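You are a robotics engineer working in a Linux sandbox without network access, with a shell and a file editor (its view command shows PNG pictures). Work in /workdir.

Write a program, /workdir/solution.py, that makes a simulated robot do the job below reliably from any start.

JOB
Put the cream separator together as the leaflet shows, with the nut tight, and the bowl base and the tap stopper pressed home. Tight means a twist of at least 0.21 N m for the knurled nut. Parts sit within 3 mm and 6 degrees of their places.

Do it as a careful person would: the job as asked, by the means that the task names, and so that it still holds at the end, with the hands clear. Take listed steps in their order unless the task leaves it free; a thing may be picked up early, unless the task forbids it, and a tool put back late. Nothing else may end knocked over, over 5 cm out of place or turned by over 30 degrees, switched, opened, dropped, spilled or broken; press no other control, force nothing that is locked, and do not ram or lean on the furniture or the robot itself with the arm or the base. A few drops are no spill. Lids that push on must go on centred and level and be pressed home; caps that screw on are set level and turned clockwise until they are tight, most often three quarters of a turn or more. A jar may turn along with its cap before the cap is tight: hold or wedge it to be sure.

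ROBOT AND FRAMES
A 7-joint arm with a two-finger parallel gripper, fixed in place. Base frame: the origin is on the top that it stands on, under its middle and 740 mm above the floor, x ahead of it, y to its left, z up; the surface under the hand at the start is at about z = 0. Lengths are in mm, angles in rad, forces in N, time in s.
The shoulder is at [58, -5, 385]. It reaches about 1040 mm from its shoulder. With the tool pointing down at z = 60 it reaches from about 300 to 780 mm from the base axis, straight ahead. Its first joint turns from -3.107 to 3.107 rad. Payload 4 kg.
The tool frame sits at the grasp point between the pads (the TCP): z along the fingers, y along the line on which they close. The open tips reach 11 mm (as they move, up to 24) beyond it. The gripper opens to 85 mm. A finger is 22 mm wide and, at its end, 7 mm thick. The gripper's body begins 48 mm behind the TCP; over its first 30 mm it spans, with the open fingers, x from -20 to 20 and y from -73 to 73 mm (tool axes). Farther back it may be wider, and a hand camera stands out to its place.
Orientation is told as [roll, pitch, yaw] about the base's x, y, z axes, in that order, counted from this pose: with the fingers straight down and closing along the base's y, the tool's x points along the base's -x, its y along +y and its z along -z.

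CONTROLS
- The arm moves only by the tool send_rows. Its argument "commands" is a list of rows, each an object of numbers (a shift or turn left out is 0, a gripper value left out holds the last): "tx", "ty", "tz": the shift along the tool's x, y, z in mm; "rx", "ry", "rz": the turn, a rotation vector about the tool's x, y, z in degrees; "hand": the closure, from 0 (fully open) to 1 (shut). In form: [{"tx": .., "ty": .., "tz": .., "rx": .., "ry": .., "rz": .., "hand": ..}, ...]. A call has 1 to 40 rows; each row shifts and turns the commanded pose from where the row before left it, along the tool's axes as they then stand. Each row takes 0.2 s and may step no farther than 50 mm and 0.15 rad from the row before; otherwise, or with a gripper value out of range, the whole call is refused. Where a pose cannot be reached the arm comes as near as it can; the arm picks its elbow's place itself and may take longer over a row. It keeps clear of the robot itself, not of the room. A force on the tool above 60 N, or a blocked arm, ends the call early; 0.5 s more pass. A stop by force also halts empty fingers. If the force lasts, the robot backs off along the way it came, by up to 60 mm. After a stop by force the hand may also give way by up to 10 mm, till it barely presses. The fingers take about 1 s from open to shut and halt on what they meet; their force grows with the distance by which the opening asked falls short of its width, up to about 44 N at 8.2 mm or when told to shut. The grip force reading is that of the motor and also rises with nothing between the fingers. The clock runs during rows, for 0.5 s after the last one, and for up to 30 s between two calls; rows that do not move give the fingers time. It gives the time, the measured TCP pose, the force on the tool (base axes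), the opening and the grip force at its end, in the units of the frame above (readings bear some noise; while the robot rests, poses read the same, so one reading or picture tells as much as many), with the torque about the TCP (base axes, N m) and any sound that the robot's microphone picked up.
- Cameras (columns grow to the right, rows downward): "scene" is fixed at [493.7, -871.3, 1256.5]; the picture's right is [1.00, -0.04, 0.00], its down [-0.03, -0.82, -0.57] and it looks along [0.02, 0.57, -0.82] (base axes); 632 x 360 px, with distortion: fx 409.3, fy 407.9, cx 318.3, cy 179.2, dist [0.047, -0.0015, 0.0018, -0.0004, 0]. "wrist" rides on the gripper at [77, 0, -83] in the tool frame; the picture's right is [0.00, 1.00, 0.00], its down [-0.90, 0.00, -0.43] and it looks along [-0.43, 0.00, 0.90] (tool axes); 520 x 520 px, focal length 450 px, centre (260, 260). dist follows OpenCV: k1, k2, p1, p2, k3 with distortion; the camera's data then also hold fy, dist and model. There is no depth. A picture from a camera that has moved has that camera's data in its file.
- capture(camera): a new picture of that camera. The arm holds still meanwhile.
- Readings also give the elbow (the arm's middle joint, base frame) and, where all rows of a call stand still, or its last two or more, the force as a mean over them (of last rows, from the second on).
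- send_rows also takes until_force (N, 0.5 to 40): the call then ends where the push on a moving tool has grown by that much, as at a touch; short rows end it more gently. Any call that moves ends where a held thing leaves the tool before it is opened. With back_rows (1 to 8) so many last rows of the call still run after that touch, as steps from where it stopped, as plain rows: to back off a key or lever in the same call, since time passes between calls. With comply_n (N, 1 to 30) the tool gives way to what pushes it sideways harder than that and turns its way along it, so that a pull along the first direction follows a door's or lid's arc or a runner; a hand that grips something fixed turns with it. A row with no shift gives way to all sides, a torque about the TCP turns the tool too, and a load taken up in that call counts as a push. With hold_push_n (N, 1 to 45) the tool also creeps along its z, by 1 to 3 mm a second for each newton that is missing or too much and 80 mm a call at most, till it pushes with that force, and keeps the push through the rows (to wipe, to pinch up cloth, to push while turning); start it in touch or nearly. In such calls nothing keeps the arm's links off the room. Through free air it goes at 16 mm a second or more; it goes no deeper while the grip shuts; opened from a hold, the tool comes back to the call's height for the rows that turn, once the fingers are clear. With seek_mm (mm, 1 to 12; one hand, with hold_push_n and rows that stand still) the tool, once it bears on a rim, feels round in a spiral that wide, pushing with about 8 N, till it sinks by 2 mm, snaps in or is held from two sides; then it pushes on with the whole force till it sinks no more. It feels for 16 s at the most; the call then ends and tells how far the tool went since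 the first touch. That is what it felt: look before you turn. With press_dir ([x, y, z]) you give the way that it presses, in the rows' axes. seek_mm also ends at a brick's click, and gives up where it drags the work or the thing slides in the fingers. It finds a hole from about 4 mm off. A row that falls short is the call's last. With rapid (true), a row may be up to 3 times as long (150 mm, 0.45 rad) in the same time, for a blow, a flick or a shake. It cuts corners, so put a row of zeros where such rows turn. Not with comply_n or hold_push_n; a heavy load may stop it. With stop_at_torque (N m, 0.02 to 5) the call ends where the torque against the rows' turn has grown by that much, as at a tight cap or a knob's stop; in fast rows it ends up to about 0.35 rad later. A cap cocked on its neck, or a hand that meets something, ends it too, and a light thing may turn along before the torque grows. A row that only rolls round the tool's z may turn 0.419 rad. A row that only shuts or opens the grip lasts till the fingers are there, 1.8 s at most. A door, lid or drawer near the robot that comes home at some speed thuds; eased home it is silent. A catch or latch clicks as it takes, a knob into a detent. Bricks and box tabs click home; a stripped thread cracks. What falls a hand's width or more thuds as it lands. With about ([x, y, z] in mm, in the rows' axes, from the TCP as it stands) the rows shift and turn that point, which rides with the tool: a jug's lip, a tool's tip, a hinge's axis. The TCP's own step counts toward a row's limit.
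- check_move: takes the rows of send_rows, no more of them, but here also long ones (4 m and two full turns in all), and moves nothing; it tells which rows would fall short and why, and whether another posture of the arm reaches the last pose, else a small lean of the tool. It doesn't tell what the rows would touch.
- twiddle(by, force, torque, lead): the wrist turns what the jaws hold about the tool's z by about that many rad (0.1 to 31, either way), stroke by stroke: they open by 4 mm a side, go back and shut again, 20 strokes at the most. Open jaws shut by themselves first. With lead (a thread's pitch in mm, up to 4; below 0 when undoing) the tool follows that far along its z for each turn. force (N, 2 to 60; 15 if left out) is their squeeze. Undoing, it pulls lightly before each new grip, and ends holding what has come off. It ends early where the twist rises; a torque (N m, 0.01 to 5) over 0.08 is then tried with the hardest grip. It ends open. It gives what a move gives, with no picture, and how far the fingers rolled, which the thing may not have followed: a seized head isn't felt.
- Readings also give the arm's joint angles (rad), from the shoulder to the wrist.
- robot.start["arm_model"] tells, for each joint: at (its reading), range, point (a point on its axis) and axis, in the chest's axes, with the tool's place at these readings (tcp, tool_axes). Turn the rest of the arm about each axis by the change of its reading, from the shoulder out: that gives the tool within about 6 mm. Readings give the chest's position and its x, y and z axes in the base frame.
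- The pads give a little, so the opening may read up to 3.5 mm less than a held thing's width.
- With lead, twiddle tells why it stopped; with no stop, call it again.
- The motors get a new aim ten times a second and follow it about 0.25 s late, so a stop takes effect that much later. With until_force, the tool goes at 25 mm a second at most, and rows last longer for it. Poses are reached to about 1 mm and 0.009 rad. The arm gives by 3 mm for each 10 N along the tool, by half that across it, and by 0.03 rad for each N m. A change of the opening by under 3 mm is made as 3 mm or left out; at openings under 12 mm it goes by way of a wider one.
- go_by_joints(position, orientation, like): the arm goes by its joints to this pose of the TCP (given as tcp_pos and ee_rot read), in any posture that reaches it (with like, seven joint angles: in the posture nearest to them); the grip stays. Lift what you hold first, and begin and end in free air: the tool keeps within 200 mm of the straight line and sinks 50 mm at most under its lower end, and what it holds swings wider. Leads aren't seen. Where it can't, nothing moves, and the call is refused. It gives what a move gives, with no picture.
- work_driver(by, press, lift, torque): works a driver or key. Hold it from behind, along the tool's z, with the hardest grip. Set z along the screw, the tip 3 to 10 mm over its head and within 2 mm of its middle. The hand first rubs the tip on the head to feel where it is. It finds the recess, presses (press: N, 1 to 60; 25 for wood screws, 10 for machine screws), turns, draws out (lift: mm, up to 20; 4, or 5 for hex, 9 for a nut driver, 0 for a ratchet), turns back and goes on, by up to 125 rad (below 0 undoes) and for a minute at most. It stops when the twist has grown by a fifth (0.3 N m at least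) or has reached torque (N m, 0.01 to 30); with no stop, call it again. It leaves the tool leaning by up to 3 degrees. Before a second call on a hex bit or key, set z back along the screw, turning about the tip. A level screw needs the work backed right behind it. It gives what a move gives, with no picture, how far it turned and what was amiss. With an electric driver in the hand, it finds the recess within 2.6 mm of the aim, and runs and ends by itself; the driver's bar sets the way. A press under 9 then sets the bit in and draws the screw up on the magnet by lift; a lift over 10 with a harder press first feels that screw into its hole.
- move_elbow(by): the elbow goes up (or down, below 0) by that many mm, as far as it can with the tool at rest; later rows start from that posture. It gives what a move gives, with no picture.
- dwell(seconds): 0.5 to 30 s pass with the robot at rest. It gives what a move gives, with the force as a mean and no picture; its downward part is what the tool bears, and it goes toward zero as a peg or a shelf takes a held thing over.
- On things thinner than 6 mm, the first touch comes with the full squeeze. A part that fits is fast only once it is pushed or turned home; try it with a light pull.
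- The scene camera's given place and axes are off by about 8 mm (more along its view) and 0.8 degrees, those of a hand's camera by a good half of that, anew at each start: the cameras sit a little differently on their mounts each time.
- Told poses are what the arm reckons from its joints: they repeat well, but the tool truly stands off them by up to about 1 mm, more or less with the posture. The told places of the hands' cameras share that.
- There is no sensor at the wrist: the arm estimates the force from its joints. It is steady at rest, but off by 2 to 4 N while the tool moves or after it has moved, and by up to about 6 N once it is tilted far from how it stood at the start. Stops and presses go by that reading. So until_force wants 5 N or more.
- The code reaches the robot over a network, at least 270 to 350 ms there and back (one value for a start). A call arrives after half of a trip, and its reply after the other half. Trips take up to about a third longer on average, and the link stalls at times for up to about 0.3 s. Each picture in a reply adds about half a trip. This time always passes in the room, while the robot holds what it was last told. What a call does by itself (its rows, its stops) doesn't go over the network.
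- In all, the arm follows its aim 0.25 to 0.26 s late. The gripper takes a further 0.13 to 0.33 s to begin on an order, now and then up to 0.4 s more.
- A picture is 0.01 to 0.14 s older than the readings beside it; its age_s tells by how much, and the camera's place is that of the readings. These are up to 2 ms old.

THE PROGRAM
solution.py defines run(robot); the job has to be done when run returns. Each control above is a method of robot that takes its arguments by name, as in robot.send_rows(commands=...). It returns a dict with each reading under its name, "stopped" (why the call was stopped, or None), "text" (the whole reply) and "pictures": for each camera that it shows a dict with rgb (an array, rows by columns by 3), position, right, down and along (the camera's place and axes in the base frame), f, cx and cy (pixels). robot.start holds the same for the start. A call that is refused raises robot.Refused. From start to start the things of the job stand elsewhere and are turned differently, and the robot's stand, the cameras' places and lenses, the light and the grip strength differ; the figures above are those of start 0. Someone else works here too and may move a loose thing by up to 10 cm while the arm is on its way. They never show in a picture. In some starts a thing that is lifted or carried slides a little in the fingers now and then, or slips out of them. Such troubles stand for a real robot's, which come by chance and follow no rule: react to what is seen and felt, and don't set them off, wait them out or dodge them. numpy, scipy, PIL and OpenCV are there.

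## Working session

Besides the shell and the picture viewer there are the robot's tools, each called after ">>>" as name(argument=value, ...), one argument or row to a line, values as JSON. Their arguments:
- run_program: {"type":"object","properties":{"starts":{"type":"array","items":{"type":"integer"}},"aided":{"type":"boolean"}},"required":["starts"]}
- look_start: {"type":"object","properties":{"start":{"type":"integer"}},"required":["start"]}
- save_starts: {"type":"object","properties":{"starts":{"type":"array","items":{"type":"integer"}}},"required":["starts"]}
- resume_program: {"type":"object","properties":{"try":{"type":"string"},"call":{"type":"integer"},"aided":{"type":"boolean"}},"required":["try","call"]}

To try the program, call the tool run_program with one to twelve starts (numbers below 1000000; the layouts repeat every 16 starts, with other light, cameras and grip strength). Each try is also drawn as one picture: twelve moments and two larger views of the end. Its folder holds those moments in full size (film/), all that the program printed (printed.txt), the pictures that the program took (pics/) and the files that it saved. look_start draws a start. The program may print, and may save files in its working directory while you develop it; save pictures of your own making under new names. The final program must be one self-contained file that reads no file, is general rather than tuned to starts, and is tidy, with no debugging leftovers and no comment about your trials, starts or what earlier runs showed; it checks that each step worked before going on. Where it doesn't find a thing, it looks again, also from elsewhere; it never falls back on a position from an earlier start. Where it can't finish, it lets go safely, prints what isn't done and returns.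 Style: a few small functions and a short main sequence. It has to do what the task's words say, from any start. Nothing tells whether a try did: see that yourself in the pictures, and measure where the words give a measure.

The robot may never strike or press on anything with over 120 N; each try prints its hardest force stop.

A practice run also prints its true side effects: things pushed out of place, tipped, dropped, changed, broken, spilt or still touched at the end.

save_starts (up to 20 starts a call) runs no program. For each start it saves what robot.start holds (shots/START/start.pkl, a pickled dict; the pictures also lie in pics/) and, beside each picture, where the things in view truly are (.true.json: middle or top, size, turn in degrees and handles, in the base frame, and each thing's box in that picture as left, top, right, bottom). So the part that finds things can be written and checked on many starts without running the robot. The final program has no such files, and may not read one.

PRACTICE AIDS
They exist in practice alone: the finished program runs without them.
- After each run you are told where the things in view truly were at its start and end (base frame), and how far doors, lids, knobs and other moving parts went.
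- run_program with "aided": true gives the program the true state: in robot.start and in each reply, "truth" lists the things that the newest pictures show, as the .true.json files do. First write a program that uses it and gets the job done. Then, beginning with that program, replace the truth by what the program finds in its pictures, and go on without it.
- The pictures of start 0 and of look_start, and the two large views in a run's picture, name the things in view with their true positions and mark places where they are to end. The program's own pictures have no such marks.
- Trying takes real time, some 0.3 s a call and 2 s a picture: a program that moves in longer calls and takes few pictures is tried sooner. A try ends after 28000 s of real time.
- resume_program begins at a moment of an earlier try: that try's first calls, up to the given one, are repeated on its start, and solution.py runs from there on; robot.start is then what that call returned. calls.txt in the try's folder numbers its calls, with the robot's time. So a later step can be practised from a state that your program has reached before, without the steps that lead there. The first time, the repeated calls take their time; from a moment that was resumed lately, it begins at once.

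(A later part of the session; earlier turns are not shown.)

>>> run_program(
  starts=[48,49,50,51,52,53,54,55,56,57,58,59],
  aided=false,
)

```text
start 48: the program ran to its end; ended at 1078 s after 517 calls; force stops 0; side effects: none; picture: runs/041_start48/film.png
truly, at the start (base frame, mm): sealing ring middle [333.0, -416.0, 20.0], turned 48.0 degrees; milk distributor middle [424.0, 105.0, 28.0], turned 39.0 degrees; bowl disc middle [389.0, -362.0, 27.0], turned 48.0 degrees; bowl disc middle [441.0, -304.0, 27.0], turned 48.0 degrees; bowl disc middle [493.0, -246.0, 27.0], turned 48.0 degrees; bowl disc middle [546.0, -188.0, 27.0], turned 48.0 degrees; bowl disc middle [333.0, -311.0, 27.0], turned 48.0 degrees; bowl disc middle [385.0, -253.0, 27.0], turned 48.0 degrees; bowl disc middle [437.0, -195.0, 27.0], turned 48.0 degrees; top disc middle [489.0, -137.0, 31.0], turned 48.0 degrees; bowl hood middle [584.0, -52.0, 34.0], turned 51.0 degrees; milk spout middle [567.0, 175.0, 21.0], turned -72.0 degrees; cream spout middle [765.0, 390.0, 23.0], turned 140.0 degrees; float chamber middle [381.0, -66.0, 19.0], turned 47.0 degrees; float middle [901.0, 199.0, 12.0], turned 141.0 degrees; milk tank middle [244.0, -152.0, 37.0], turned 47.0 degrees
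truly, at the end (base frame, mm): milk spout middle [506.0, 18.0, 92.0], turned 166.0 degrees; cream spout middle [538.0, 61.0, 128.0], turned -57.0 degrees; float chamber middle [514.0, 45.0, 162.0], turned 60.0 degrees; milk tank middle [514.0, 47.0, 210.0], turned 151.0 degrees; tap stopper middle [514.0, 47.0, 223.0], turned -103.0 degrees; cream separator leaflet middle [290.0, 208.0, 133.0], turned 45.0 degrees

start 49: the program ran to its end; ended at 1079 s after 534 calls; force stops 0; side effects: none; picture: runs/041_start49/film.png
truly, at the start (base frame, mm): sealing ring middle [314.0, -421.0, 20.0], turned 44.0 degrees; milk distributor middle [597.0, -61.0, 28.0], turned -9.0 degrees; bowl disc middle [373.0, -370.0, 27.0], turned 44.0 degrees; bowl disc middle [429.0, -316.0, 27.0], turned 44.0 degrees; bowl disc middle [485.0, -261.0, 27.0], turned 44.0 degrees; bowl disc middle [541.0, -207.0, 27.0], turned 44.0 degrees; bowl disc middle [320.0, -316.0, 27.0], turned 44.0 degrees; bowl disc middle [376.0, -262.0, 27.0], turned 44.0 degrees; bowl disc middle [432.0, -207.0, 27.0], turned 44.0 degrees; top disc middle [487.0, -152.0, 31.0], turned 44.0 degrees; bowl hood middle [883.0, 219.0, 34.0], turned 134.0 degrees; milk spout middle [649.0, 167.0, 21.0], turned 75.0 degrees; cream spout middle [754.0, 363.0, 23.0], turned -68.0 degrees; float chamber middle [372.0, -5.0, 19.0], turned 145.0 degrees; float middle [856.0, 112.0, 12.0], turned -52.0 degrees; milk tank middle [259.0, -162.0, 37.0], turned 51.0 degrees
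truly, at the end (base frame, mm): milk spout middle [506.0, 18.0, 92.0], turned 166.0 degrees; cream spout middle [538.0, 60.0, 128.0], turned -60.0 degrees; float chamber middle [513.0, 46.0, 162.0], turned 129.0 degrees; milk tank middle [513.0, 47.0, 210.0], turned 138.0 degrees; tap stopper middle [513.0, 47.0, 223.0], turned -90.0 degrees; cream separator leaflet middle [315.0, 257.0, 133.0], turned 51.0 degrees

start 50: the program ran to its end; ended at 1094 s after 556 calls; force stops 0; side effects: none; picture: runs/041_start50/film.png
truly, at the start (base frame, mm): sealing ring middle [517.0, -71.0, 20.0], turned 87.0 degrees; milk distributor middle [448.0, 342.0, 28.0], turned 97.0 degrees; bowl disc middle [525.0, 7.0, 27.0], turned 87.0 degrees; bowl disc middle [529.0, 85.0, 27.0], turned 87.0 degrees; bowl disc middle [532.0, 163.0, 27.0], turned 87.0 degrees; bowl disc middle [536.0, 241.0, 27.0], turned 87.0 degrees; bowl disc middle [449.0, 10.0, 27.0], turned 87.0 degrees; bowl disc middle [453.0, 88.0, 27.0], turned 87.0 degrees; bowl disc middle [456.0, 166.0, 27.0], turned 87.0 degrees; top disc middle [460.0, 244.0, 31.0], turned 87.0 degrees; bowl hood middle [511.0, 667.0, 34.0], turned 120.0 degrees; milk spout middle [307.0, 553.0, 21.0], turned -97.0 degrees; cream spout middle [298.0, 810.0, 23.0], turned -139.0 degrees; float chamber middle [294.0, 237.0, 19.0], turned 157.0 degrees; float middle [498.0, 775.0, 12.0], turned -26.0 degrees; milk tank middle [279.0, 47.0, 37.0], turned 87.0 degrees
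truly, at the end (base frame, mm): milk spout middle [344.0, 370.0, 92.0], turned -151.0 degrees; cream spout middle [338.0, 423.0, 128.0], turned -17.0 degrees; float chamber middle [331.0, 395.0, 162.0], turned 158.0 degrees; milk tank middle [330.0, 395.0, 210.0], turned -156.0 degrees; tap stopper middle [330.0, 395.0, 223.0], turned 171.0 degrees; draining board middle [491.0, 85.0, 18.0], turned 87.0 degrees
bowl hood: it slipped out of the fingers

start 51: the program ran to its end; ended at 1143 s after 557 calls; force stops 0; side effects: none; picture: runs/041_start51/film.png
truly, at the start (base frame, mm): sealing ring middle [325.0, -383.0, 20.0], turned 42.0 degrees; milk distributor middle [627.0, -78.0, 28.0], turned 124.0 degrees; bowl disc middle [386.0, -335.0, 27.0], turned 42.0 degrees; bowl disc middle [445.0, -283.0, 27.0], turned 42.0 degrees; bowl disc middle [503.0, -231.0, 27.0], turned 42.0 degrees; bowl disc middle [561.0, -179.0, 27.0], turned 42.0 degrees; bowl disc middle [336.0, -278.0, 27.0], turned 42.0 degrees; bowl disc middle [394.0, -226.0, 27.0], turned 42.0 degrees; bowl disc middle [452.0, -174.0, 27.0], turned 42.0 degrees; top disc middle [510.0, -122.0, 31.0], turned 42.0 degrees; bowl hood middle [817.0, 48.0, 34.0], turned 31.0 degrees; milk spout middle [633.0, 190.0, 21.0], turned -115.0 degrees; cream spout middle [740.0, 373.0, 23.0], turned -21.0 degrees; float chamber middle [388.0, 19.0, 19.0], turned -68.0 degrees; float middle [872.0, 185.0, 12.0], turned -84.0 degrees; milk tank middle [216.0, -112.0, 37.0], turned 54.0 degrees
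truly, at the end (base frame, mm): milk spout middle [506.0, 18.0, 92.0], turned 165.0 degrees; cream spout middle [538.0, 60.0, 128.0], turned -62.0 degrees; float chamber middle [513.0, 46.0, 162.0], turned -53.0 degrees; milk tank middle [513.0, 45.0, 210.0], turned 83.0 degrees; tap stopper middle [513.0, 45.0, 223.0], turned 89.0 degrees; cream separator leaflet middle [331.0, 259.0, 133.0], turned 42.0 degrees
bowl base: it is not where it was

start 52: the program ran to its end; ended at 1295 s after 605 calls; force stops 0; side effects: none; picture: runs/041_start52/film.png
truly, at the start (base frame, mm): sealing ring middle [332.0, -411.0, 20.0], turned 45.0 degrees; milk distributor middle [656.0, -102.0, 28.0], turned -98.0 degrees; bowl disc middle [390.0, -360.0, 27.0], turned 45.0 degrees; bowl disc middle [446.0, -305.0, 27.0], turned 45.0 degrees; bowl disc middle [501.0, -250.0, 27.0], turned 45.0 degrees; bowl disc middle [557.0, -196.0, 27.0], turned 45.0 degrees; bowl disc middle [337.0, -306.0, 27.0], turned 45.0 degrees; bowl disc middle [392.0, -251.0, 27.0], turned 45.0 degrees; bowl disc middle [448.0, -196.0, 27.0], turned 45.0 degrees; top disc middle [503.0, -142.0, 31.0], turned 45.0 degrees; bowl hood middle [838.0, 105.0, 34.0], turned 42.0 degrees; milk spout middle [604.0, 160.0, 21.0], turned 58.0 degrees; cream spout middle [728.0, 272.0, 23.0], turned 45.0 degrees; float chamber middle [407.0, -29.0, 19.0], turned 35.0 degrees; float middle [903.0, 207.0, 12.0], turned 51.0 degrees; milk tank middle [262.0, -172.0, 37.0], turned 50.0 degrees
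truly, at the end (base frame, mm): milk spout middle [505.0, 17.0, 92.0], turned 166.0 degrees; cream spout middle [537.0, 61.0, 128.0], turned -60.0 degrees; float chamber middle [513.0, 46.0, 162.0], turned 51.0 degrees; milk tank middle [513.0, 46.0, 210.0], turned 123.0 degrees; tap stopper middle [513.0, 46.0, 223.0], turned 101.0 degrees; cream separator leaflet middle [291.0, 218.0, 133.0], turned 47.0 degrees
milk distributor: the fingers missed it

start 53: the program ran to its end; ended at 1163 s after 572 calls; force stops 0; side effects: none; picture: runs/041_start53/film.png
truly, at the start (base frame, mm): sealing ring middle [322.0, -406.0, 20.0], turned 45.0 degrees; milk distributor middle [607.0, -45.0, 28.0], turned 57.0 degrees; bowl disc middle [381.0, -355.0, 27.0], turned 45.0 degrees; bowl disc middle [436.0, -300.0, 27.0], turned 45.0 degrees; bowl disc middle [491.0, -244.0, 27.0], turned 45.0 degrees; bowl disc middle [546.0, -189.0, 27.0], turned 45.0 degrees; bowl disc middle [327.0, -301.0, 27.0], turned 45.0 degrees; bowl disc middle [382.0, -246.0, 27.0], turned 45.0 degrees; bowl disc middle [437.0, -191.0, 27.0], turned 45.0 degrees; top disc middle [492.0, -136.0, 31.0], turned 45.0 degrees; bowl hood middle [853.0, 114.0, 34.0], turned 31.0 degrees; milk spout middle [666.0, 166.0, 21.0], turned 51.0 degrees; cream spout middle [769.0, 283.0, 23.0], turned -124.0 degrees; float chamber middle [377.0, -67.0, 19.0], turned -23.0 degrees; float middle [939.0, 184.0, 12.0], turned 120.0 degrees; milk tank middle [229.0, -168.0, 37.0], turned 43.0 degrees
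truly, at the end (base frame, mm): milk spout middle [505.0, 18.0, 92.0], turned 165.0 degrees; cream spout middle [538.0, 61.0, 128.0], turned -59.0 degrees; float chamber middle [513.0, 46.0, 162.0], turned -8.0 degrees; milk tank middle [514.0, 46.0, 210.0], turned 42.0 degrees; tap stopper middle [514.0, 46.0, 223.0], turned 101.0 degrees; cream separator leaflet middle [396.0, 270.0, 133.0], turned 54.0 degrees
float: it is out of reach

start 54: the program ran to its end; ended at 254 s after 139 calls; force stops 0; side effects: none; picture: runs/041_start54/film.png
truly, at the start (base frame, mm): sealing ring middle [303.0, -408.0, 20.0], turned 44.0 degrees; milk distributor middle [404.0, 123.0, 28.0], turned -153.0 degrees; bowl disc middle [362.0, -357.0, 27.0], turned 44.0 degrees; bowl disc middle [417.0, -303.0, 27.0], turned 44.0 degrees; bowl disc middle [473.0, -248.0, 27.0], turned 44.0 degrees; bowl disc middle [529.0, -194.0, 27.0], turned 44.0 degrees; bowl disc middle [309.0, -303.0, 27.0], turned 44.0 degrees; bowl disc middle [364.0, -249.0, 27.0], turned 44.0 degrees; bowl disc middle [420.0, -194.0, 27.0], turned 44.0 degrees; top disc middle [476.0, -139.0, 31.0], turned 44.0 degrees; bowl hood middle [760.0, 116.0, 34.0], turned -90.0 degrees; milk spout middle [554.0, 236.0, 21.0], turned -142.0 degrees; cream spout middle [816.0, 346.0, 23.0], turned 10.0 degrees; float chamber middle [342.0, -32.0, 19.0], turned 44.0 degrees; float middle [840.0, 53.0, 12.0], turned -151.0 degrees; milk tank middle [220.0, -149.0, 37.0], turned 43.0 degrees
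truly, at the end (base frame, mm): sealing ring middle [515.0, 44.0, 66.0], turned 116.0 degrees; milk distributor middle [404.0, 123.0, 28.0], turned -153.0 degrees; bowl disc middle [362.0, -357.0, 27.0], turned 44.0 degrees; bowl disc middle [417.0, -303.0, 27.0], turned 44.0 degrees; bowl disc middle [473.0, -248.0, 27.0], turned 44.0 degrees; bowl disc middle [529.0, -194.0, 27.0], turned 44.0 degrees; bowl disc middle [309.0, -303.0, 27.0], turned 44.0 degrees; bowl disc middle [364.0, -249.0, 27.0], turned 44.0 degrees; bowl disc middle [420.0, -194.0, 27.0], turned 44.0 degrees; top disc middle [476.0, -139.0, 31.0], turned 44.0 degrees; bowl hood middle [760.0, 116.0, 34.0], turned -90.0 degrees; milk spout middle [554.0, 236.0, 21.0], turned -142.0 degrees; cream spout middle [816.0, 346.0, 23.0], turned 10.0 degrees; float chamber middle [342.0, -32.0, 19.0], turned 44.0 degrees; float middle [840.0, 53.0, 12.0], turned -151.0 degrees; milk tank middle [220.0, -149.0, 37.0], turned 43.0 degrees
sealing ring: it is out of reach
sealing ring: it is out of reach
sealing ring: it is out of reach
sealing ring: it is out of reach
sealing ring: it is out of reach
sealing ring: it is out of reach
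Stopped: the sealing ring could not be put in. Not done: sealing ring, milk distributor, bowl disc, bowl disc, bowl disc, bowl disc, bowl disc, bowl disc, bowl disc, top disc, bowl hood, knurled nut, milk spout, cream spout, float chamber, float, milk tank, tap stopper.

start 55: the program ran to its end; ended at 1089 s after 540 calls; force stops 0; side effects: none; picture: runs/041_start55/film.png
truly, at the start (base frame, mm): sealing ring middle [339.0, -425.0, 20.0], turned 46.0 degrees; milk distributor middle [608.0, 3.0, 28.0], turned -140.0 degrees; bowl disc middle [396.0, -372.0, 27.0], turned 46.0 degrees; bowl disc middle [450.0, -316.0, 27.0], turned 46.0 degrees; bowl disc middle [504.0, -259.0, 27.0], turned 46.0 degrees; bowl disc middle [558.0, -203.0, 27.0], turned 46.0 degrees; bowl disc middle [341.0, -320.0, 27.0], turned 46.0 degrees; bowl disc middle [395.0, -263.0, 27.0], turned 46.0 degrees; bowl disc middle [449.0, -207.0, 27.0], turned 46.0 degrees; top disc middle [503.0, -150.0, 31.0], turned 46.0 degrees; bowl hood middle [761.0, 34.0, 34.0], turned -11.0 degrees; milk spout middle [613.0, 196.0, 21.0], turned 32.0 degrees; cream spout middle [670.0, 377.0, 23.0], turned 56.0 degrees; float chamber middle [408.0, -43.0, 19.0], turned -6.0 degrees; float middle [841.0, 239.0, 12.0], turned 39.0 degrees; milk tank middle [236.0, -164.0, 37.0], turned 79.0 degrees
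truly, at the end (base frame, mm): milk spout middle [506.0, 17.0, 92.0], turned 168.0 degrees; cream spout middle [537.0, 60.0, 128.0], turned -60.0 degrees; float chamber middle [513.0, 46.0, 162.0], turned 11.0 degrees; milk tank middle [514.0, 45.0, 210.0], turned 80.0 degrees; tap stopper middle [514.0, 45.0, 223.0], turned -106.0 degrees; cream separator leaflet middle [316.0, 240.0, 133.0], turned 48.0 degrees
milk spout: the fingers missed it

start 56: the program ran to its end; ended at 1063 s after 549 calls; force stops 0; side effects: none; picture: runs/041_start56/film.png
truly, at the start (base frame, mm): sealing ring middle [323.0, -429.0, 20.0], turned 44.0 degrees; milk distributor middle [597.0, -42.0, 28.0], turned 152.0 degrees; bowl disc middle [382.0, -378.0, 27.0], turned 44.0 degrees; bowl disc middle [438.0, -324.0, 27.0], turned 44.0 degrees; bowl disc middle [494.0, -270.0, 27.0], turned 44.0 degrees; bowl disc middle [550.0, -216.0, 27.0], turned 44.0 degrees; bowl disc middle [329.0, -324.0, 27.0], turned 44.0 degrees; bowl disc middle [385.0, -270.0, 27.0], turned 44.0 degrees; bowl disc middle [441.0, -215.0, 27.0], turned 44.0 degrees; top disc middle [497.0, -161.0, 31.0], turned 44.0 degrees; bowl hood middle [823.0, 123.0, 34.0], turned -161.0 degrees; milk spout middle [635.0, 138.0, 21.0], turned 46.0 degrees; cream spout middle [732.0, 415.0, 23.0], turned -85.0 degrees; float chamber middle [414.0, -28.0, 19.0], turned -131.0 degrees; float middle [771.0, 212.0, 12.0], turned -112.0 degrees; milk tank middle [199.0, -163.0, 37.0], turned 41.0 degrees
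truly, at the end (base frame, mm): milk spout middle [505.0, 18.0, 92.0], turned 165.0 degrees; cream spout middle [540.0, 59.0, 128.0], turned -64.0 degrees; float chamber middle [513.0, 46.0, 162.0], turned -116.0 degrees; milk tank middle [513.0, 46.0, 210.0], turned 55.0 degrees; tap stopper middle [513.0, 46.0, 223.0], turned 113.0 degrees; cream separator leaflet middle [410.0, 236.0, 133.0], turned 42.0 degrees
bowl hood: it slipped out of the fingers

start 57: the program ran to its end; ended at 1848 s after 855 calls; force stops 0; side effects: none; picture: runs/041_start57/film.png
truly, at the start (base frame, mm): sealing ring middle [328.0, -419.0, 20.0], turned 44.0 degrees; milk distributor middle [684.0, -30.0, 28.0], turned -157.0 degrees; bowl disc middle [387.0, -368.0, 27.0], turned 44.0 degrees; bowl disc middle [443.0, -314.0, 27.0], turned 44.0 degrees; bowl disc middle [499.0, -259.0, 27.0], turned 44.0 degrees; bowl disc middle [555.0, -205.0, 27.0], turned 44.0 degrees; bowl disc middle [334.0, -314.0, 27.0], turned 44.0 degrees; bowl disc middle [390.0, -259.0, 27.0], turned 44.0 degrees; bowl disc middle [446.0, -205.0, 27.0], turned 44.0 degrees; top disc middle [502.0, -151.0, 31.0], turned 44.0 degrees; bowl hood middle [749.0, 42.0, 34.0], turned 46.0 degrees; milk spout middle [578.0, 173.0, 21.0], turned 38.0 degrees; cream spout middle [724.0, 274.0, 23.0], turned 44.0 degrees; float chamber middle [393.0, 0.0, 19.0], turned 116.0 degrees; float middle [888.0, 300.0, 12.0], turned -56.0 degrees; milk tank middle [229.0, -144.0, 37.0], turned 35.0 degrees
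truly, at the end (base frame, mm): milk spout middle [506.0, 18.0, 92.0], turned 164.0 degrees; cream spout middle [541.0, 61.0, 128.0], turned -61.0 degrees; float chamber middle [516.0, 47.0, 162.0], turned 147.0 degrees; milk tank middle [514.0, 47.0, 210.0], turned 171.0 degrees; tap stopper middle [514.0, 47.0, 223.0], turned 134.0 degrees; cream separator leaflet middle [290.0, 227.0, 133.0], turned 46.0 degrees
milk distributor: it slipped out of the fingers
tap stopper: it would not go down in its place
tap stopper: it would not go down in its place
tap stopper: it would not go down in its place

start 58: the program ran to its end; ended at 1037 s after 513 calls; force stops 0; side effects: none; picture: runs/041_start58/film.png
truly, at the start (base frame, mm): sealing ring middle [320.0, -416.0, 20.0], turned 46.0 degrees; milk distributor middle [596.0, -80.0, 28.0], turned 66.0 degrees; bowl disc middle [378.0, -363.0, 27.0], turned 46.0 degrees; bowl disc middle [431.0, -307.0, 27.0], turned 46.0 degrees; bowl disc middle [485.0, -251.0, 27.0], turned 46.0 degrees; bowl disc middle [539.0, -194.0, 27.0], turned 46.0 degrees; bowl disc middle [323.0, -311.0, 27.0], turned 46.0 degrees; bowl disc middle [376.0, -255.0, 27.0], turned 46.0 degrees; bowl disc middle [430.0, -198.0, 27.0], turned 46.0 degrees; top disc middle [484.0, -142.0, 31.0], turned 46.0 degrees; bowl hood middle [836.0, 124.0, 34.0], turned 36.0 degrees; milk spout middle [666.0, 179.0, 21.0], turned 57.0 degrees; cream spout middle [798.0, 325.0, 23.0], turned 106.0 degrees; float chamber middle [397.0, -13.0, 19.0], turned 177.0 degrees; float middle [915.0, 198.0, 12.0], turned -83.0 degrees; milk tank middle [231.0, -164.0, 37.0], turned 48.0 degrees
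truly, at the end (base frame, mm): milk spout middle [505.0, 17.0, 92.0], turned 165.0 degrees; cream spout middle [538.0, 61.0, 128.0], turned -59.0 degrees; float chamber middle [513.0, 46.0, 162.0], turned -153.0 degrees; milk tank middle [513.0, 47.0, 210.0], turned 50.0 degrees; tap stopper middle [513.0, 47.0, 223.0], turned -132.0 degrees; cream separator leaflet middle [304.0, 257.0, 133.0], turned 47.0 degrees

start 59: the program ran to its end; ended at 1081 s after 531 calls; force stops 0; side effects: none; picture: runs/041_start59/film.png
truly, at the start (base frame, mm): sealing ring middle [358.0, -407.0, 20.0], turned 47.0 degrees; milk distributor middle [458.0, -44.0, 28.0], turned 104.0 degrees; bowl disc middle [415.0, -353.0, 27.0], turned 47.0 degrees; bowl disc middle [468.0, -297.0, 27.0], turned 47.0 degrees; bowl disc middle [522.0, -240.0, 27.0], turned 47.0 degrees; bowl disc middle [576.0, -183.0, 27.0], turned 47.0 degrees; bowl disc middle [360.0, -301.0, 27.0], turned 47.0 degrees; bowl disc middle [413.0, -245.0, 27.0], turned 47.0 degrees; bowl disc middle [467.0, -188.0, 27.0], turned 47.0 degrees; top disc middle [520.0, -131.0, 31.0], turned 47.0 degrees; bowl hood middle [802.0, 94.0, 34.0], turned 40.0 degrees; milk spout middle [661.0, 156.0, 21.0], turned -50.0 degrees; cream spout middle [782.0, 325.0, 23.0], turned -128.0 degrees; float chamber middle [333.0, -2.0, 19.0], turned -42.0 degrees; float middle [891.0, 223.0, 12.0], turned -102.0 degrees; milk tank middle [207.0, -173.0, 37.0], turned 47.0 degrees
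truly, at the end (base frame, mm): milk spout middle [506.0, 17.0, 92.0], turned 166.0 degrees; cream spout middle [537.0, 61.0, 128.0], turned -59.0 degrees; float chamber middle [513.0, 46.0, 162.0], turned -74.0 degrees; milk tank middle [513.0, 46.0, 210.0], turned 34.0 degrees; tap stopper middle [513.0, 46.0, 223.0], turned -107.0 degrees; cream separator leaflet middle [265.0, 229.0, 133.0], turned 46.0 degrees
```

```bash
cd /workdir; sed -n '1,32p' runs/041_start54/dev.txt | cut -c1-200; echo; sed -n '/== milk spout/,$p' runs/041_start57/dev.txt | cut -c1-200
```

```text
loose 19/19 ilk tank[ 219 -150    0] lk spout[536 258   0] am spout[821 317   0]  chamber[342 -33   0] owl base[679 -43   0] owl hood[761 116   0] tributor[404 122   0] owl disc[ 417 -304   20] owl di
housing [512.7  45.8  -0.5] front -45 mount [2.4 3.1 3.2 2.3 6.5 2.9]
== bowl base #46 t=78.2 real=199 cpu=25
  [20] #49 loose q=0.73/0.73 d=[-0.4  0.2  0. ] turn=[-0.  0. -0.] at=[678.1 -43.3  -0.1] 
  picked cost=0.0 swing=0.06 lean=0 side=1 hold=90 w=13.7
  [21] #56 held q=0.75/0.75 d=[ 0.4 -0.4  0. ] turn=[ 0.1 -0.   0. ] at=[512.7  45.6 115.7] 
    #58 send [7] p=[513.2, 46.1, 140.4] F=[0.4, 1.0, -0.4] w=13.7    stopped in row 7: force
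  lowered ok swing=-0.11 lean=0.00 dz=0.6 miss=[ 1.  -0.2]
  [23] #65 seated q=0.81/0.81 d=[ 0.2 -0.   0.8] turn=[-0.1  0.  -0. ] at=[512.8  45.7  54.3] 
    #69 send [40] p=[513.1, 46.2, 169.1] F=[-0.4, 1.1, 2.5] w=0.0 snap   stopped in row 7: force
== sealing ring #69 t=140.6 real=257 cpu=27
  [24] #74 loose q=0.82/0.82 d=[0.1 0.5 0. ] turn=[0. 0. 0.] at=[ 302.8 -408.6   18. ] 
  picked cost=33.3 swing=1.81 lean=0.85 side=1 hold=4 w=5.3
  [25] #82 held q=0.62/0.81 d=[-0.8 -2.7  1.4] turn=[-2.9 -0.6  0. ] at=[512.1  42.9 169.9] 
    #85 send [7] p=[550.1, 46.7, 89.5] F=[2.1, 2.4, -0.2] w=5.3    stopped in row 12: force
  lowered ok swing=1.73 lean=0.90 dz=7.4 miss=[0.7 1. ]
  [27] #93 seated q=0.68/0.73 d=[ 2.9 -2.   2.6] turn=[1.5 4.2 0. ] at=[515.2  43.9  63.1] 
!! sealing ring: it is out of reach
  [29] #102 seated q=0.74/0.76 d=[ 3. -2.  3.] turn=[0.7 2.9 0. ] at=[515.5  43.8  63.5] 
!! sealing ring: it is out of reach
  [31] #109 seated q=0.74/0.74 d=[ 2.9 -2.1  3.3] turn=[1.  2.3 0. ] at=[515.4  43.8  63.8] 
!! sealing ring: it is out of reach
  [33] #116 seated q=0.70/0.76 d=[ 2.9 -2.   2.6] turn=[1.5 4.4 0. ] at=[515.3  44.   63.1] 
!! sealing ring: it is out of reach
  [35] #123 seated q=0.75/0.75 d=[ 3.  -2.1  3. ] turn=[0.6 2.4 0. ] at=[515.5  43.8  63.5] 
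!! sealing ring: it is out of reach
  [37] #130 seated q=0.73/0.76 d=[ 2.8 -2.1  3. ] turn=[0.9 2.9 0. ] at=[515.2  43.8  63.5] 
!! sealing ring: it is out of reach
  [39] #137 seated q=0.70/0.73 d=[ 2.8 -2.1  2.9] turn=[0.9 3.1 0. ] at=[515.3  43.8  63.4] 
!! Stopped: the sealing ring could not be put in. Not done: sealing ring, milk distributor, bowl disc, bowl disc, bowl disc, bowl disc, bowl disc, bowl disc, bowl disc, top disc, bowl hood, knurled nu
end #139 t=253.8 real=384 cpu=33

== milk spout #413 t=881.9 real=1941 cpu=78
  [89] #416 loose q=0.77/0.77 d=[-0.1 -0.2  0. ] turn=[-0.   0.  -0.6] at=[595.3 149.8  -0.1] 
  picked cost=9.1 swing=-0.81 lean=-0.3 side=-1 hold=41.5 w=5.3
  [90] #423 held q=0.30/0.56 d=[-0.8 -0.9 -2.9] turn=[-2.7 -0.1 -0. ] at=[512.1  43.8 164.5] 
    #426 send [7] p=[457.4, 43.7, 120.3] F=[-1.4, -1.2, 1.3] w=5.3    stopped in row 10: force
  lowered ok swing=1.60 lean=-0.25 dz=-0.5 miss=[-1.1  0.2]
  [92] #434 seated q=0.83/0.83 d=[-0.3 -0.7 -0.1] turn=[ 0.2 -0.1 -1.1] at=[512.6  46.2  71.2] 
== cream spout #434 t=929.6 real=2010 cpu=80
  [93] #438 loose q=0.83/0.83 d=[-0.  -0.1 -0. ] turn=[0. 0. 0.] at=[744.6 253.1  -0. ] 
  picked cost=0.3 swing=1.47 lean=0 side=-1 hold=45 w=4.1
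  [94] #446 held q=0.47/0.62 d=[ 0.3  0.9 -2.2] turn=[ 0.6 -0.4  1.7] at=[513.2  47.7 165.7] 
    #448 send [7] p=[514.6, 100.7, 153.1] F=[-2.8, -1.5, 2.2] w=4.1    stopped in row 7: force
  lowered ok swing=-0.24 lean=-0.01 dz=-2.4 miss=[ 1. -0.]
  [96] #455 seated q=0.95/0.96 d=[ 1.5 -0.2 -0.1] turn=[ 0.  -0.  -0.6] at=[514.3  46.5 105.7] 
== float chamber #455 t=969.3 real=2058 cpu=81
  [97] #458 loose q=0.90/0.90 d=[-0.1 -0.2  0. ] turn=[0. 0. 0.] at=[393.4   0.1   0.1] 
  picked cost=0.1 swing=-0.54 lean=0 side=1 hold=37 w=3.1
  [98] #465 held q=0.54/0.54 d=[-0.7 -0.3  0. ] turn=[ 0.  0. -0.] at=[513.6  46.6 167.9] 
    #467 send [7] p=[512.6, -7.6, 185.7] F=[-1.1, -0.6, 1.3] w=3.1    stopped in row 3: force
  lowered ok swing=0.00 lean=0.00 dz=-0.1 miss=[0.1 0.5]
  [100] #474 seated q=0.79/0.79 d=[0.6 0.2 0.5] turn=[ 0.3 -0.1 -0. ] at=[513.5  47.  143.8] 
== float #474 t=1003.5 real=2103 cpu=83
  [101] #478 loose q=0.86/0.86 d=[-0.4 -0.  -0. ] turn=[ 0. -0. -0.] at=[888.4 300.1  -0. ] 
  picked cost=3.1 swing=-0.10 lean=0.6 side=1 hold=23 w=13.7
  [102] #486 held q=0.76/0.76 d=[-0.1  0.7 -0. ] turn=[-0. -0. -0.] at=[513.7  47.2 201. ] 
    #489 send [7] p=[504.2, 47.5, 191.2] F=[-2.6, -0.1, 0.1] w=13.7    stopped in row 6: force
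  lowered ok swing=-0.38 lean=0.60 dz=-0.3 miss=[-0.1 -1.4]
  [104] #496 seated q=0.63/0.73 d=[-0.  -1.8  0.3] turn=[ 2.6  3.  -0. ] at=[512.2  46.3 153.7] 
== milk tank #496 t=1044.7 real=2154 cpu=84
  [105] #500 loose q=0.91/0.91 d=[0.  0.3 0. ] turn=[-0. -0. -0.] at=[ 229.3 -143.6    0.2] 
  picked cost=0.2 swing=-1.41 lean=0 side=-1 hold=73 w=4.8
  [106] #508 held q=0.52/0.74 d=[-2.2  0.5  0.1] turn=[ 0.5 -0.2 -0. ] at=[510.8  47.1 191.6] 
    #511 send [7] p=[494.5, 122.3, 245.2] F=[-2.5, -1.1, -0.4] w=4.8    stopped in row 3: force
  lowered ok swing=-0.02 lean=-0.00 dz=0.4 miss=[-0.2  0.2]
  [108] #518 seated q=0.96/0.96 d=[-0.1  0.8  0.2] turn=[-0.  -0.2 -0. ] at=[512.9  47.5 173.5] 
== tap stopper #518 t=1083.0 real=2201 cpu=86
  [110] #524 lying q=0.65/0.66 d=[-0.4  8.3  0.3] turn=[-1.4 -0.2  2.6] at=[ 178.  -358.     7.3] 
  [111] #527 loose q=0.67/0.67 d=[-0.3 -0.1 -0. ] turn=[-0.   0.  -0.1] at=[ 177.6 -358.1    7.3] 
  picked cost=235.2 swing=-0.28 lean=0.2 side=1 hold=50 w=12.0
  [112] #535 held q=0.73/0.81 d=[0.7 0.9 0. ] turn=[-0.2  0.1 -0. ] at=[575.5 114.9 272.1] 
    #537 send [7] p=[601.3, 160.5, 149.1] F=[-1.6, -1.1, 1.1] w=12.0    stopped in row 17: force
  lowered FAILED swing=-2.36 lean=0.17 dz=118.2 miss=[0.4 0.3]
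  [113] #539 held q=0.73/0.80 d=[-0.1 -0.   0. ] turn=[-0.2  0.1 -0. ] at=[575.3 114.8 270.6] 
    #542 send [7] p=[600.7, 160.4, 149.7] F=[-2.7, -0.6, 0.0] w=12.0    stopped in row 16: force
  lowered FAILED swing=-2.36 lean=0.16 dz=118.8 miss=[-0.4  0.5]
  [114] #544 held q=0.68/0.80 d=[ 0.3 -0.5 -0. ] turn=[-0.  0. -0.] at=[575.3 113.2 272.4] 
    #546 send [7] p=[603.1, 160.6, 149.2] F=[-0.3, -0.8, 3.1] w=12.0    stopped in row 17: force
  lowered FAILED swing=-2.35 lean=0.17 dz=118.3 miss=[ 0.8 -0.3]
  [115] #548 held q=0.72/0.74 d=[-0.1  0.4 -0. ] turn=[-0.2  0.1 -0. ] at=[577.2 112.7 272.1] 
    #551 send [7] p=[602.7, 162.1, 149.3] F=[-2.3, -1.3, 1.8] w=11.5    stopped in row 17: force
  lowered FAILED swing=-2.36 lean=0.17 dz=118.3 miss=[1.1 0. ]
  [116] #553 held q=0.59/0.79 d=[-0.4  0.5 -2.6] turn=[-0.   0.   0.1] at=[576.  115.3 269.1] 
    #556 send [7] p=[599.5, 161.7, 149.5] F=[-2.5, -1.7, 1.8] w=11.5    stopped in row 16: force
  lowered FAILED swing=-2.35 lean=0.17 dz=116.0 miss=[0.3 0.6]
  [117] #558 held q=0.79/0.79 d=[ 0.6 -0.5 -0. ] turn=[ 0.  0. -0.] at=[573.5 113.4 268.5] 
    #561 send [7] p=[599.3, 159.6, 148.9] F=[-1.6, -0.3, 1.2] w=11.5    stopped in row 16: force
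  lowered FAILED swing=-2.36 lean=0.16 dz=115.4 miss=[0.3 0.6]
  [118] #563 held q=0.80/0.80 d=[-0.5 -0.1 -0. ] turn=[-0.  0.  0.] at=[573.6 112.6 269.1] 
    #566 send [7] p=[601.5, 158.9, 148.9] F=[-3.1, -1.2, 1.3] w=11.5    stopped in row 16: force
  lowered FAILED swing=-2.35 lean=0.16 dz=115.3 miss=[0.1 0.4]
!! tap stopper: it would not go down in its place
  [119] #571 held q=0.68/0.78 d=[ 0.4  0.6 -0. ] turn=[ 0.1  0.  -0.1] at=[ 176.1 -356.2  121. ] 
    #574 send [7] p=[175.8, -304.3, 33.7] F=[-0.9, 1.1, 0.0] w=11.5    stopped in row 12: force
  lowered ok swing=-0.32 lean=0.19 dz=-0.6 miss=[1.4 0.8]
  [121] #585 seated NONE q=0.11/0.13 d=[ 9.3 -1.9  6.1] turn=[1.9 4.2 0. ] at=[517.   47.9 190.2] 
  [123] #590 seated NONE q=0.11/0.12 d=[ 7.  -4.4  2.5] turn=[ 2.   3.1 -0. ] at=[516.   45.6 186.5] 
loose 1/1  stopper[ 179 -366    5]
  [133] #614 lying q=0.68/0.68 d=[3.5 8.3 0.3] turn=[-1.7  0.1 -3.1] at=[ 178.8 -358.     7.6] 
  [134] #617 loose q=0.63/0.63 d=[-0.  -0.1 -0. ] turn=[-0.   0.  -0.2] at=[ 178.6 -358.1    7.7] 
  picked cost=242.5 swing=-0.27 lean=0.2 side=1 hold=50 w=11.5
  [135] #625 held q=0.63/0.71 d=[ 0.2  1.1 -0. ] turn=[-0.   0.   0.1] at=[575.7 114.2 273. ] 
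    #627 send [7] p=[600.4, 158.8, 148.9] F=[-1.1, -0.3, 1.5] w=12.0    stopped in row 17: force
  lowered FAILED swing=-2.35 lean=0.17 dz=118.5 miss=[-0.5 -0.8]
  [136] #629 held q=0.66/0.76 d=[ 0.2 -0.2 -0. ] turn=[-0.1  0.   0.1] at=[575.3 111.8 272.5] 
    #632 send [7] p=[601.5, 159.9, 148.4] F=[-0.7, -1.7, 1.2] w=12.0    stopped in row 17: force
  lowered FAILED swing=-2.36 lean=0.17 dz=117.9 miss=[0.4 0.3]
  [137] #634 held q=0.65/0.73 d=[0.4 0.1 0. ] turn=[ 0.2 -0.1  0. ] at=[576.2 112.7 271.6] 
    #637 send [7] p=[603.6, 160.4, 148.8] F=[0.2, -1.0, 2.1] w=12.0    stopped in row 17: force
  lowered FAILED swing=-2.36 lean=0.17 dz=118.3 miss=[1.3 0.6]
  [138] #639 held q=0.68/0.75 d=[-0.6 -0.   0. ] turn=[ 0.3 -0.1  0. ] at=[577.9 113.1 271.7] 
    #642 send [7] p=[602.3, 161.1, 149.0] F=[-1.1, -1.6, 1.8] w=11.5    stopped in row 17: force
  lowered FAILED swing=-2.36 lean=0.18 dz=118.6 miss=[ 0.4 -0.4]
  [139] #644 held q=0.66/0.76 d=[ 0.3 -0.2  0. ] turn=[ 0.3 -0.1 -0. ] at=[577.  115.5 272. ] 
    #647 send [7] p=[599.5, 160.6, 147.9] F=[-0.3, -1.1, 2.2] w=11.5    stopped in row 17: force
  lowered FAILED swing=-2.36 lean=0.18 dz=117.5 miss=[ 0.5 -0.8]
  [140] #649 held q=0.39/0.76 d=[ 0.2  0.3 -4.5] turn=[-0.  0.  0.] at=[575.1 115.2 269.3] 
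    #652 send [7] p=[599.2, 157.7, 146.6] F=[-2.2, 0.1, 1.2] w=11.5    stopped in row 17: force
  lowered FAILED swing=-2.36 lean=0.19 dz=111.7 miss=[-0.1 -1. ]
  [141] #654 held q=0.66/0.75 d=[0.2 0.4 0. ] turn=[-0.  0. -0.] at=[573.5 111.  268.8] 
    #656 send [7] p=[600.8, 156.8, 147.9] F=[-0.1, -0.1, 1.6] w=11.5    stopped in row 16: force
  lowered FAILED swing=-2.35 lean=0.18 dz=113.0 miss=[-0.2 -0.6]
!! tap stopper: it would not go down in its place
  [142] #661 held q=0.67/0.76 d=[ 0.2 -0.6  0. ] turn=[-0. -0. -0.] at=[ 179.  -359.   124.3] 
    #663 send [7] p=[175.6, -303.7, 33.6] F=[-1.3, -0.1, 2.5] w=12.0    stopped in row 13: force
  lowered ok swing=-0.32 lean=0.21 dz=-2.1 miss=[-0.2  0.9]
  [144] #674 seated NONE q=0.12/0.12 d=[ 1.   0.4 -1.4] turn=[-0.6  0.2  0. ] at=[513.6  47.1 182.5] 
  [146] #679 seated NONE q=0.11/0.13 d=[ 8.1 -5.3  2.3] turn=[ 3.5  3.  -0.1] at=[517.2  46.6 186.4] 
    #688 go_b [[520.0, 0.0, 380.0], [0, 0, 3.141592653589793], [0, 0.3, 0, 1.6, 0, 1.25, 0]] p=[519.9, -0.4, 380.8] F=[-1.2, -0.4, 0.1] w=85.2   [0.061, 0.382, 0.094, 1.463, -0.037, 1.3, 0.038] None
loose 1/1  stopper[ 179 -366    5]
  [156] #706 lying q=0.70/0.70 d=[3.1 7.5 0.1] turn=[-0.7  0.2 -3.2] at=[ 178.2 -358.7    6.2] 
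  [157] #709 loose q=0.66/0.66 d=[-0.  -0.1 -0. ] turn=[-0.1 -0.  -0. ] at=[ 178.1 -358.8    6.3] 
  picked cost=216.5 swing=-0.27 lean=0.2 side=1 hold=50 w=12.0
  [158] #717 held q=0.63/0.80 d=[0.3 0.6 0.9] turn=[-2.4  1.3 -0. ] at=[576.3 114.  274.7] 
    #719 send [7] p=[601.3, 158.2, 149.1] F=[-2.1, -0.8, 0.0] w=12.0    stopped in row 17: force
  lowered FAILED swing=-2.36 lean=0.14 dz=119.5 miss=[ 0.3 -1.3]
  [159] #721 held q=0.81/0.81 d=[-0.2 -0.3 -0. ] turn=[ 0. -0. -0.] at=[576.  111.3 271.5] 
    #724 send [7] p=[600.8, 159.0, 149.7] F=[-0.9, -0.7, 1.3] w=12.0    stopped in row 16: force
  lowered FAILED swing=-2.35 lean=0.13 dz=120.1 miss=[ 0.  -0.8]
  [160] #726 held q=0.71/0.81 d=[ 0.2  0.1 -0. ] turn=[ 0. -0.  0.] at=[575.9 113.7 271.9] 
    #729 send [7] p=[603.5, 158.5, 150.0] F=[-1.9, -1.3, 1.3] w=12.0    stopped in row 17: force
  lowered FAILED swing=-2.35 lean=0.14 dz=120.3 miss=[ 0.8 -1.3]
  [161] #731 held q=0.75/0.80 d=[ 0.1 -0.2 -0. ] turn=[-0.  0. -0.] at=[577.7 112.  271.7] 
    #733 send [7] p=[602.1, 160.7, 149.8] F=[-1.7, -0.3, 1.9] w=12.0    stopped in row 17: force
  lowered FAILED swing=-2.36 lean=0.14 dz=120.1 miss=[ 0.8 -1. ]
  [162] #735 held q=0.81/0.81 d=[ 0.1 -0.  -0. ] turn=[ 0.1 -0.  -0.1] at=[576.5 114.6 269.6] 
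    #737 send [7] p=[599.2, 159.8, 149.2] F=[-1.4, -0.4, 0.6] w=12.0    stopped in row 16: force
  lowered FAILED swing=-2.35 lean=0.14 dz=119.5 miss=[ 0.6 -1.4]
  [163] #739 held q=0.72/0.78 d=[-0.4  0.2  0. ] turn=[ 0.2 -0.1  0. ] at=[574.5 115.5 271.3] 
    #742 send [7] p=[600.9, 157.7, 148.2] F=[-2.0, -0.4, 1.9] w=12.0    stopped in row 17: force
  lowered FAILED swing=-2.35 lean=0.15 dz=118.5 miss=[ 1.5 -1.1]
  [164] #744 held q=0.80/0.82 d=[ 0.2  0.2 -0. ] turn=[-0.1  0.   0. ] at=[575.5 111.5 270.9] 
    #746 send [7] p=[602.0, 157.6, 149.0] F=[-2.4, -0.9, 1.0] w=12.0    stopped in row 17: force
  lowered FAILED swing=-2.35 lean=0.14 dz=119.3 miss=[ 0.5 -0. ]
!! tap stopper: it would not go down in its place
  [165] #750 held q=0.80/0.80 d=[ 0.3  0.  -0. ] turn=[-0. -0.  0.] at=[ 179.  -359.9  119.8] 
    #753 send [7] p=[176.1, -305.9, 31.7] F=[-2.3, -1.4, 0.0] w=12.0    stopped in row 12: force
  lowered ok swing=-0.32 lean=0.16 dz=1.6 miss=[0.8 0.2]
  [167] #764 seated NONE q=0.10/0.11 d=[11.2  3.7  1.1] turn=[-2.9  4.6  0. ] at=[518.4  47.4 185.3] 
  [169] #769 seated NONE q=0.11/0.10 d=[10.1 -3.4 -0.6] turn=[2.5 4.6 0. ] at=[517.3  47.2 183.5] 
loose 1/1  stopper[ 179 -352    5]
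  [179] #793 lying q=0.66/0.66 d=[ 1.6 -6.8  0.4] turn=[-2.4 -0.1  0.6] at=[ 181.  -359.1    8.6] 
  [180] #796 loose q=0.61/0.61 d=[ 0.   0.2 -0. ] turn=[ 0.4  0.  -0.1] at=[ 180.9 -358.9    8.1] 
  picked cost=21.9 swing=-0.32 lean=0.2 side=1 hold=72 w=21.6
  [181] #804 held q=0.73/0.77 d=[0.3 1.1 0. ] turn=[ 0.1 -0.  -0.3] at=[575.7 114.9 271.9] 
    #806 send [7] p=[611.6, 177.7, 29.1] F=[-1.0, -1.3, 1.8] w=21.6    stopped in row 28: force
  lowered ok swing=-2.38 lean=0.17 dz=0.3 miss=[ 0.2 -1.1]
  [183] #814 lying q=0.64/0.64 d=[-0.  -1.5  0.1] turn=[-0.7  0.4 -0.1] at=[575.5 112.    6.3] 
  [184] #817 loose q=0.71/0.71 d=[ 0.2  0.1 -0. ] turn=[ 0.1 -0.1  0. ] at=[575.7 112.1   6.1] 
  picked cost=3.2 swing=0.86 lean=-0.3 side=1 hold=72 w=21.6
  [185] #825 held q=0.60/0.64 d=[-0.4  1.8 -0. ] turn=[-0.4  0.  -0. ] at=[512.1  48.6 266.8] 
    #827 send [7] p=[507.9, 61.5, 281.9] F=[-1.9, 0.1, 1.3] w=21.6    stopped in row 8: force
  lowered FAILED swing=-1.43 lean=1.20 dz=17.9 miss=[-0.5 -0.3]
  [186] #829 held q=0.60/0.65 d=[ 0.3 -0.1 -0. ] turn=[-0.2  0.2  0. ] at=[513.   46.8 266.8] 
    #831 send [7] p=[508.3, 61.6, 282.1] F=[-1.5, 0.1, -0.3] w=21.6    stopped in row 8: force
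  lowered FAILED swing=-1.43 lean=1.20 dz=18.0 miss=[-0.1 -0.3]
  [187] #833 held q=0.61/0.66 d=[ 0.5  0.4 -0. ] turn=[ 0.4  0.1 -0. ] at=[512.7  48.4 266.5] 
    #835 send [7] p=[510.0, 62.3, 280.1] F=[-3.4, 0.1, -0.6] w=21.6    stopped in row 8: force
  lowered FAILED swing=-1.45 lean=1.21 dz=16.2 miss=[0.9 0.5]
  [188] #837 held q=0.58/0.68 d=[-0.2 -0.3 -0. ] turn=[ 0.1 -0.4  0. ] at=[516.   46.7 267.5] 
    #840 send [7] p=[508.3, 63.8, 265.3] F=[-0.2, -0.6, 1.8] w=21.6    stopped in row 9: force
  lowered ok swing=-1.42 lean=1.20 dz=1.4 miss=[-0.3  0.1]
  [190] #847 seated q=0.55/0.55 d=[0.6 0.4 0.2] turn=[-1.1  0.8 -0. ] at=[512.5  46.4 184. ] 
    #851 send [40] p=[514.9, 47.0, 287.0] F=[-2.0, 0.0, 2.1] w=0.0 snap   stopped in row 7: force
end #855 t=1847.6 real=3069 cpu=120
```

```bash
cd /workdir; sed -n '/== float #/,/== milk tank/p' runs/041_start53/dev.txt | cut -c1-200; echo;  sed -n '/== milk distr/,/== bowl disc/p' runs/041_start52/dev.txt | cut -c1-200; echo; sed -n '/== milk spout/,/== cream/p' runs/041_start55/dev.txt | cut -c1-200
```

```text
== float #442 t=904.0 real=2084 cpu=54
!! float: it is out of reach
  [91] #451 seated NONE q=0.43/0.46 d=[2.9 2.1 0. ] turn=[-2.4  4.4 -0. ] at=[514.   47.6 153. ] 
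  [93] #456 seated NONE q=0.37/0.45 d=[-2.   0.1 -1.6] turn=[-1.1 -5.   0.1] at=[513.   46.2 151.3] 
loose 3/3 float[938 184   0]
  [102] #477 loose q=0.77/0.77 d=[ 0.6 -0.6 -0. ] turn=[-0. -0.  0.] at=[938.5 183.7  -0. ] 
  picked cost=3.9 swing=0.06 lean=0.6 side=1 hold=23 w=13.7
  [103] #485 held q=0.81/0.81 d=[ 0.4  0.2 -0. ] turn=[ 0.  0. -0.] at=[513.   47.1 199.9] 
    #488 send [7] p=[504.2, 48.2, 192.0] F=[-0.4, 0.3, 3.6] w=13.7    stopped in row 6: force
  lowered ok swing=-0.37 lean=0.60 dz=0.4 miss=[ 0.5 -0.5]
  [105] #495 seated q=0.60/0.66 d=[ 0.  -0.1 -0.1] turn=[-0.7  2.  -0. ] at=[512.2  46.1 152.8] 
== milk tank #495 t=1001.3 real=2197 cpu=64

== milk distributor #124 t=309.8 real=516 cpu=123
  [44] #127 loose q=0.85/0.85 d=[0.2 0.2 0. ] turn=[ 0.  0. -0.] at=[ 655.7 -101.1    0. ] 
!! milk distributor: the fingers missed it
  [46] #139 seated NONE q=0.37/0.37 d=[-0.2 -0.1 -5.6] turn=[-1.2  0.7 -0. ] at=[511.8  45.9  60.7] 
  [48] #144 seated NONE q=0.39/0.41 d=[ 1.  -6.5 -5.1] turn=[ 5.1 -0.  -0. ] at=[513.6  45.4  61.4] 
loose 16/17 tributor[709 -39   0]
  [57] #166 loose q=0.87/0.87 d=[ 0.1 -0.3  0. ] turn=[-0.  0.  0.] at=[709.1 -39.1   0. ] 
  picked cost=0.6 swing=0.05 lean=0 side=1 hold=55 w=20.3
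  [58] #173 held q=0.60/0.60 d=[ 0.1  1.  -0. ] turn=[0. 0. 0.] at=[512.6  47.2 167.8] 
    #175 send [7] p=[512.9, 45.6, 124.6] F=[-0.1, 0.8, 2.9] w=20.3    stopped in row 11: force
  lowered ok swing=-0.11 lean=0.00 dz=-0.3 miss=[ 0.2 -0.3]
  [60] #183 seated q=0.68/0.68 d=[ 1.  -0.5  0.5] turn=[-0.   0.4 -0. ] at=[513.1  46.6  66.8] 
== bowl disc #183 t=433.6 real=650 cpu=141

== milk spout #365 t=747.8 real=1865 cpu=49
  [74] #368 loose q=0.68/0.68 d=[-0.2 -0.8 -0.1] turn=[ 0.  -0.  -0.6] at=[628.9 171.   -0.3] 
!! milk spout: the fingers missed it
  [76] #380 seated NONE q=0.19/0.22 d=[-6.5 -7.9 -5.5] turn=[-2.7  6.2 -0. ] at=[502.5  36.6  65.4] 
  [78] #385 seated NONE q=0.23/0.24 d=[  6.3 -12.3  -6.3] turn=[ 2.5 -5.2 -0. ] at=[523.5  36.   64.5] 
loose 6/6 lk spout[654  97   0] am spout[695 361   0]
  [87] #406 loose q=0.70/0.70 d=[-0.6 -0.7 -0.1] turn=[-0. -0.  0.] at=[653.1  96.5  -0.2] 
  picked cost=7.2 swing=-0.40 lean=-0.3 side=1 hold=41.5 w=5.2
  [88] #413 held q=0.44/0.54 d=[ 0.2 -1.2  0. ] turn=[-0. -0.  0.] at=[513.4  45.8 165.9] 
    #415 send [7] p=[558.5, 79.7, 119.6] F=[-0.7, 1.3, 1.4] w=5.2    stopped in row 11: force
  lowered ok swing=1.94 lean=-0.29 dz=2.3 miss=[-0.2  0.5]
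  [90] #423 seated q=0.74/0.76 d=[ 0.7  0.3 -0.9] turn=[ 0.6 -0.2  3.4] at=[514.2  47.1  69.7] 
== cream spout #423 t=872.9 real=2004 cpu=63
```

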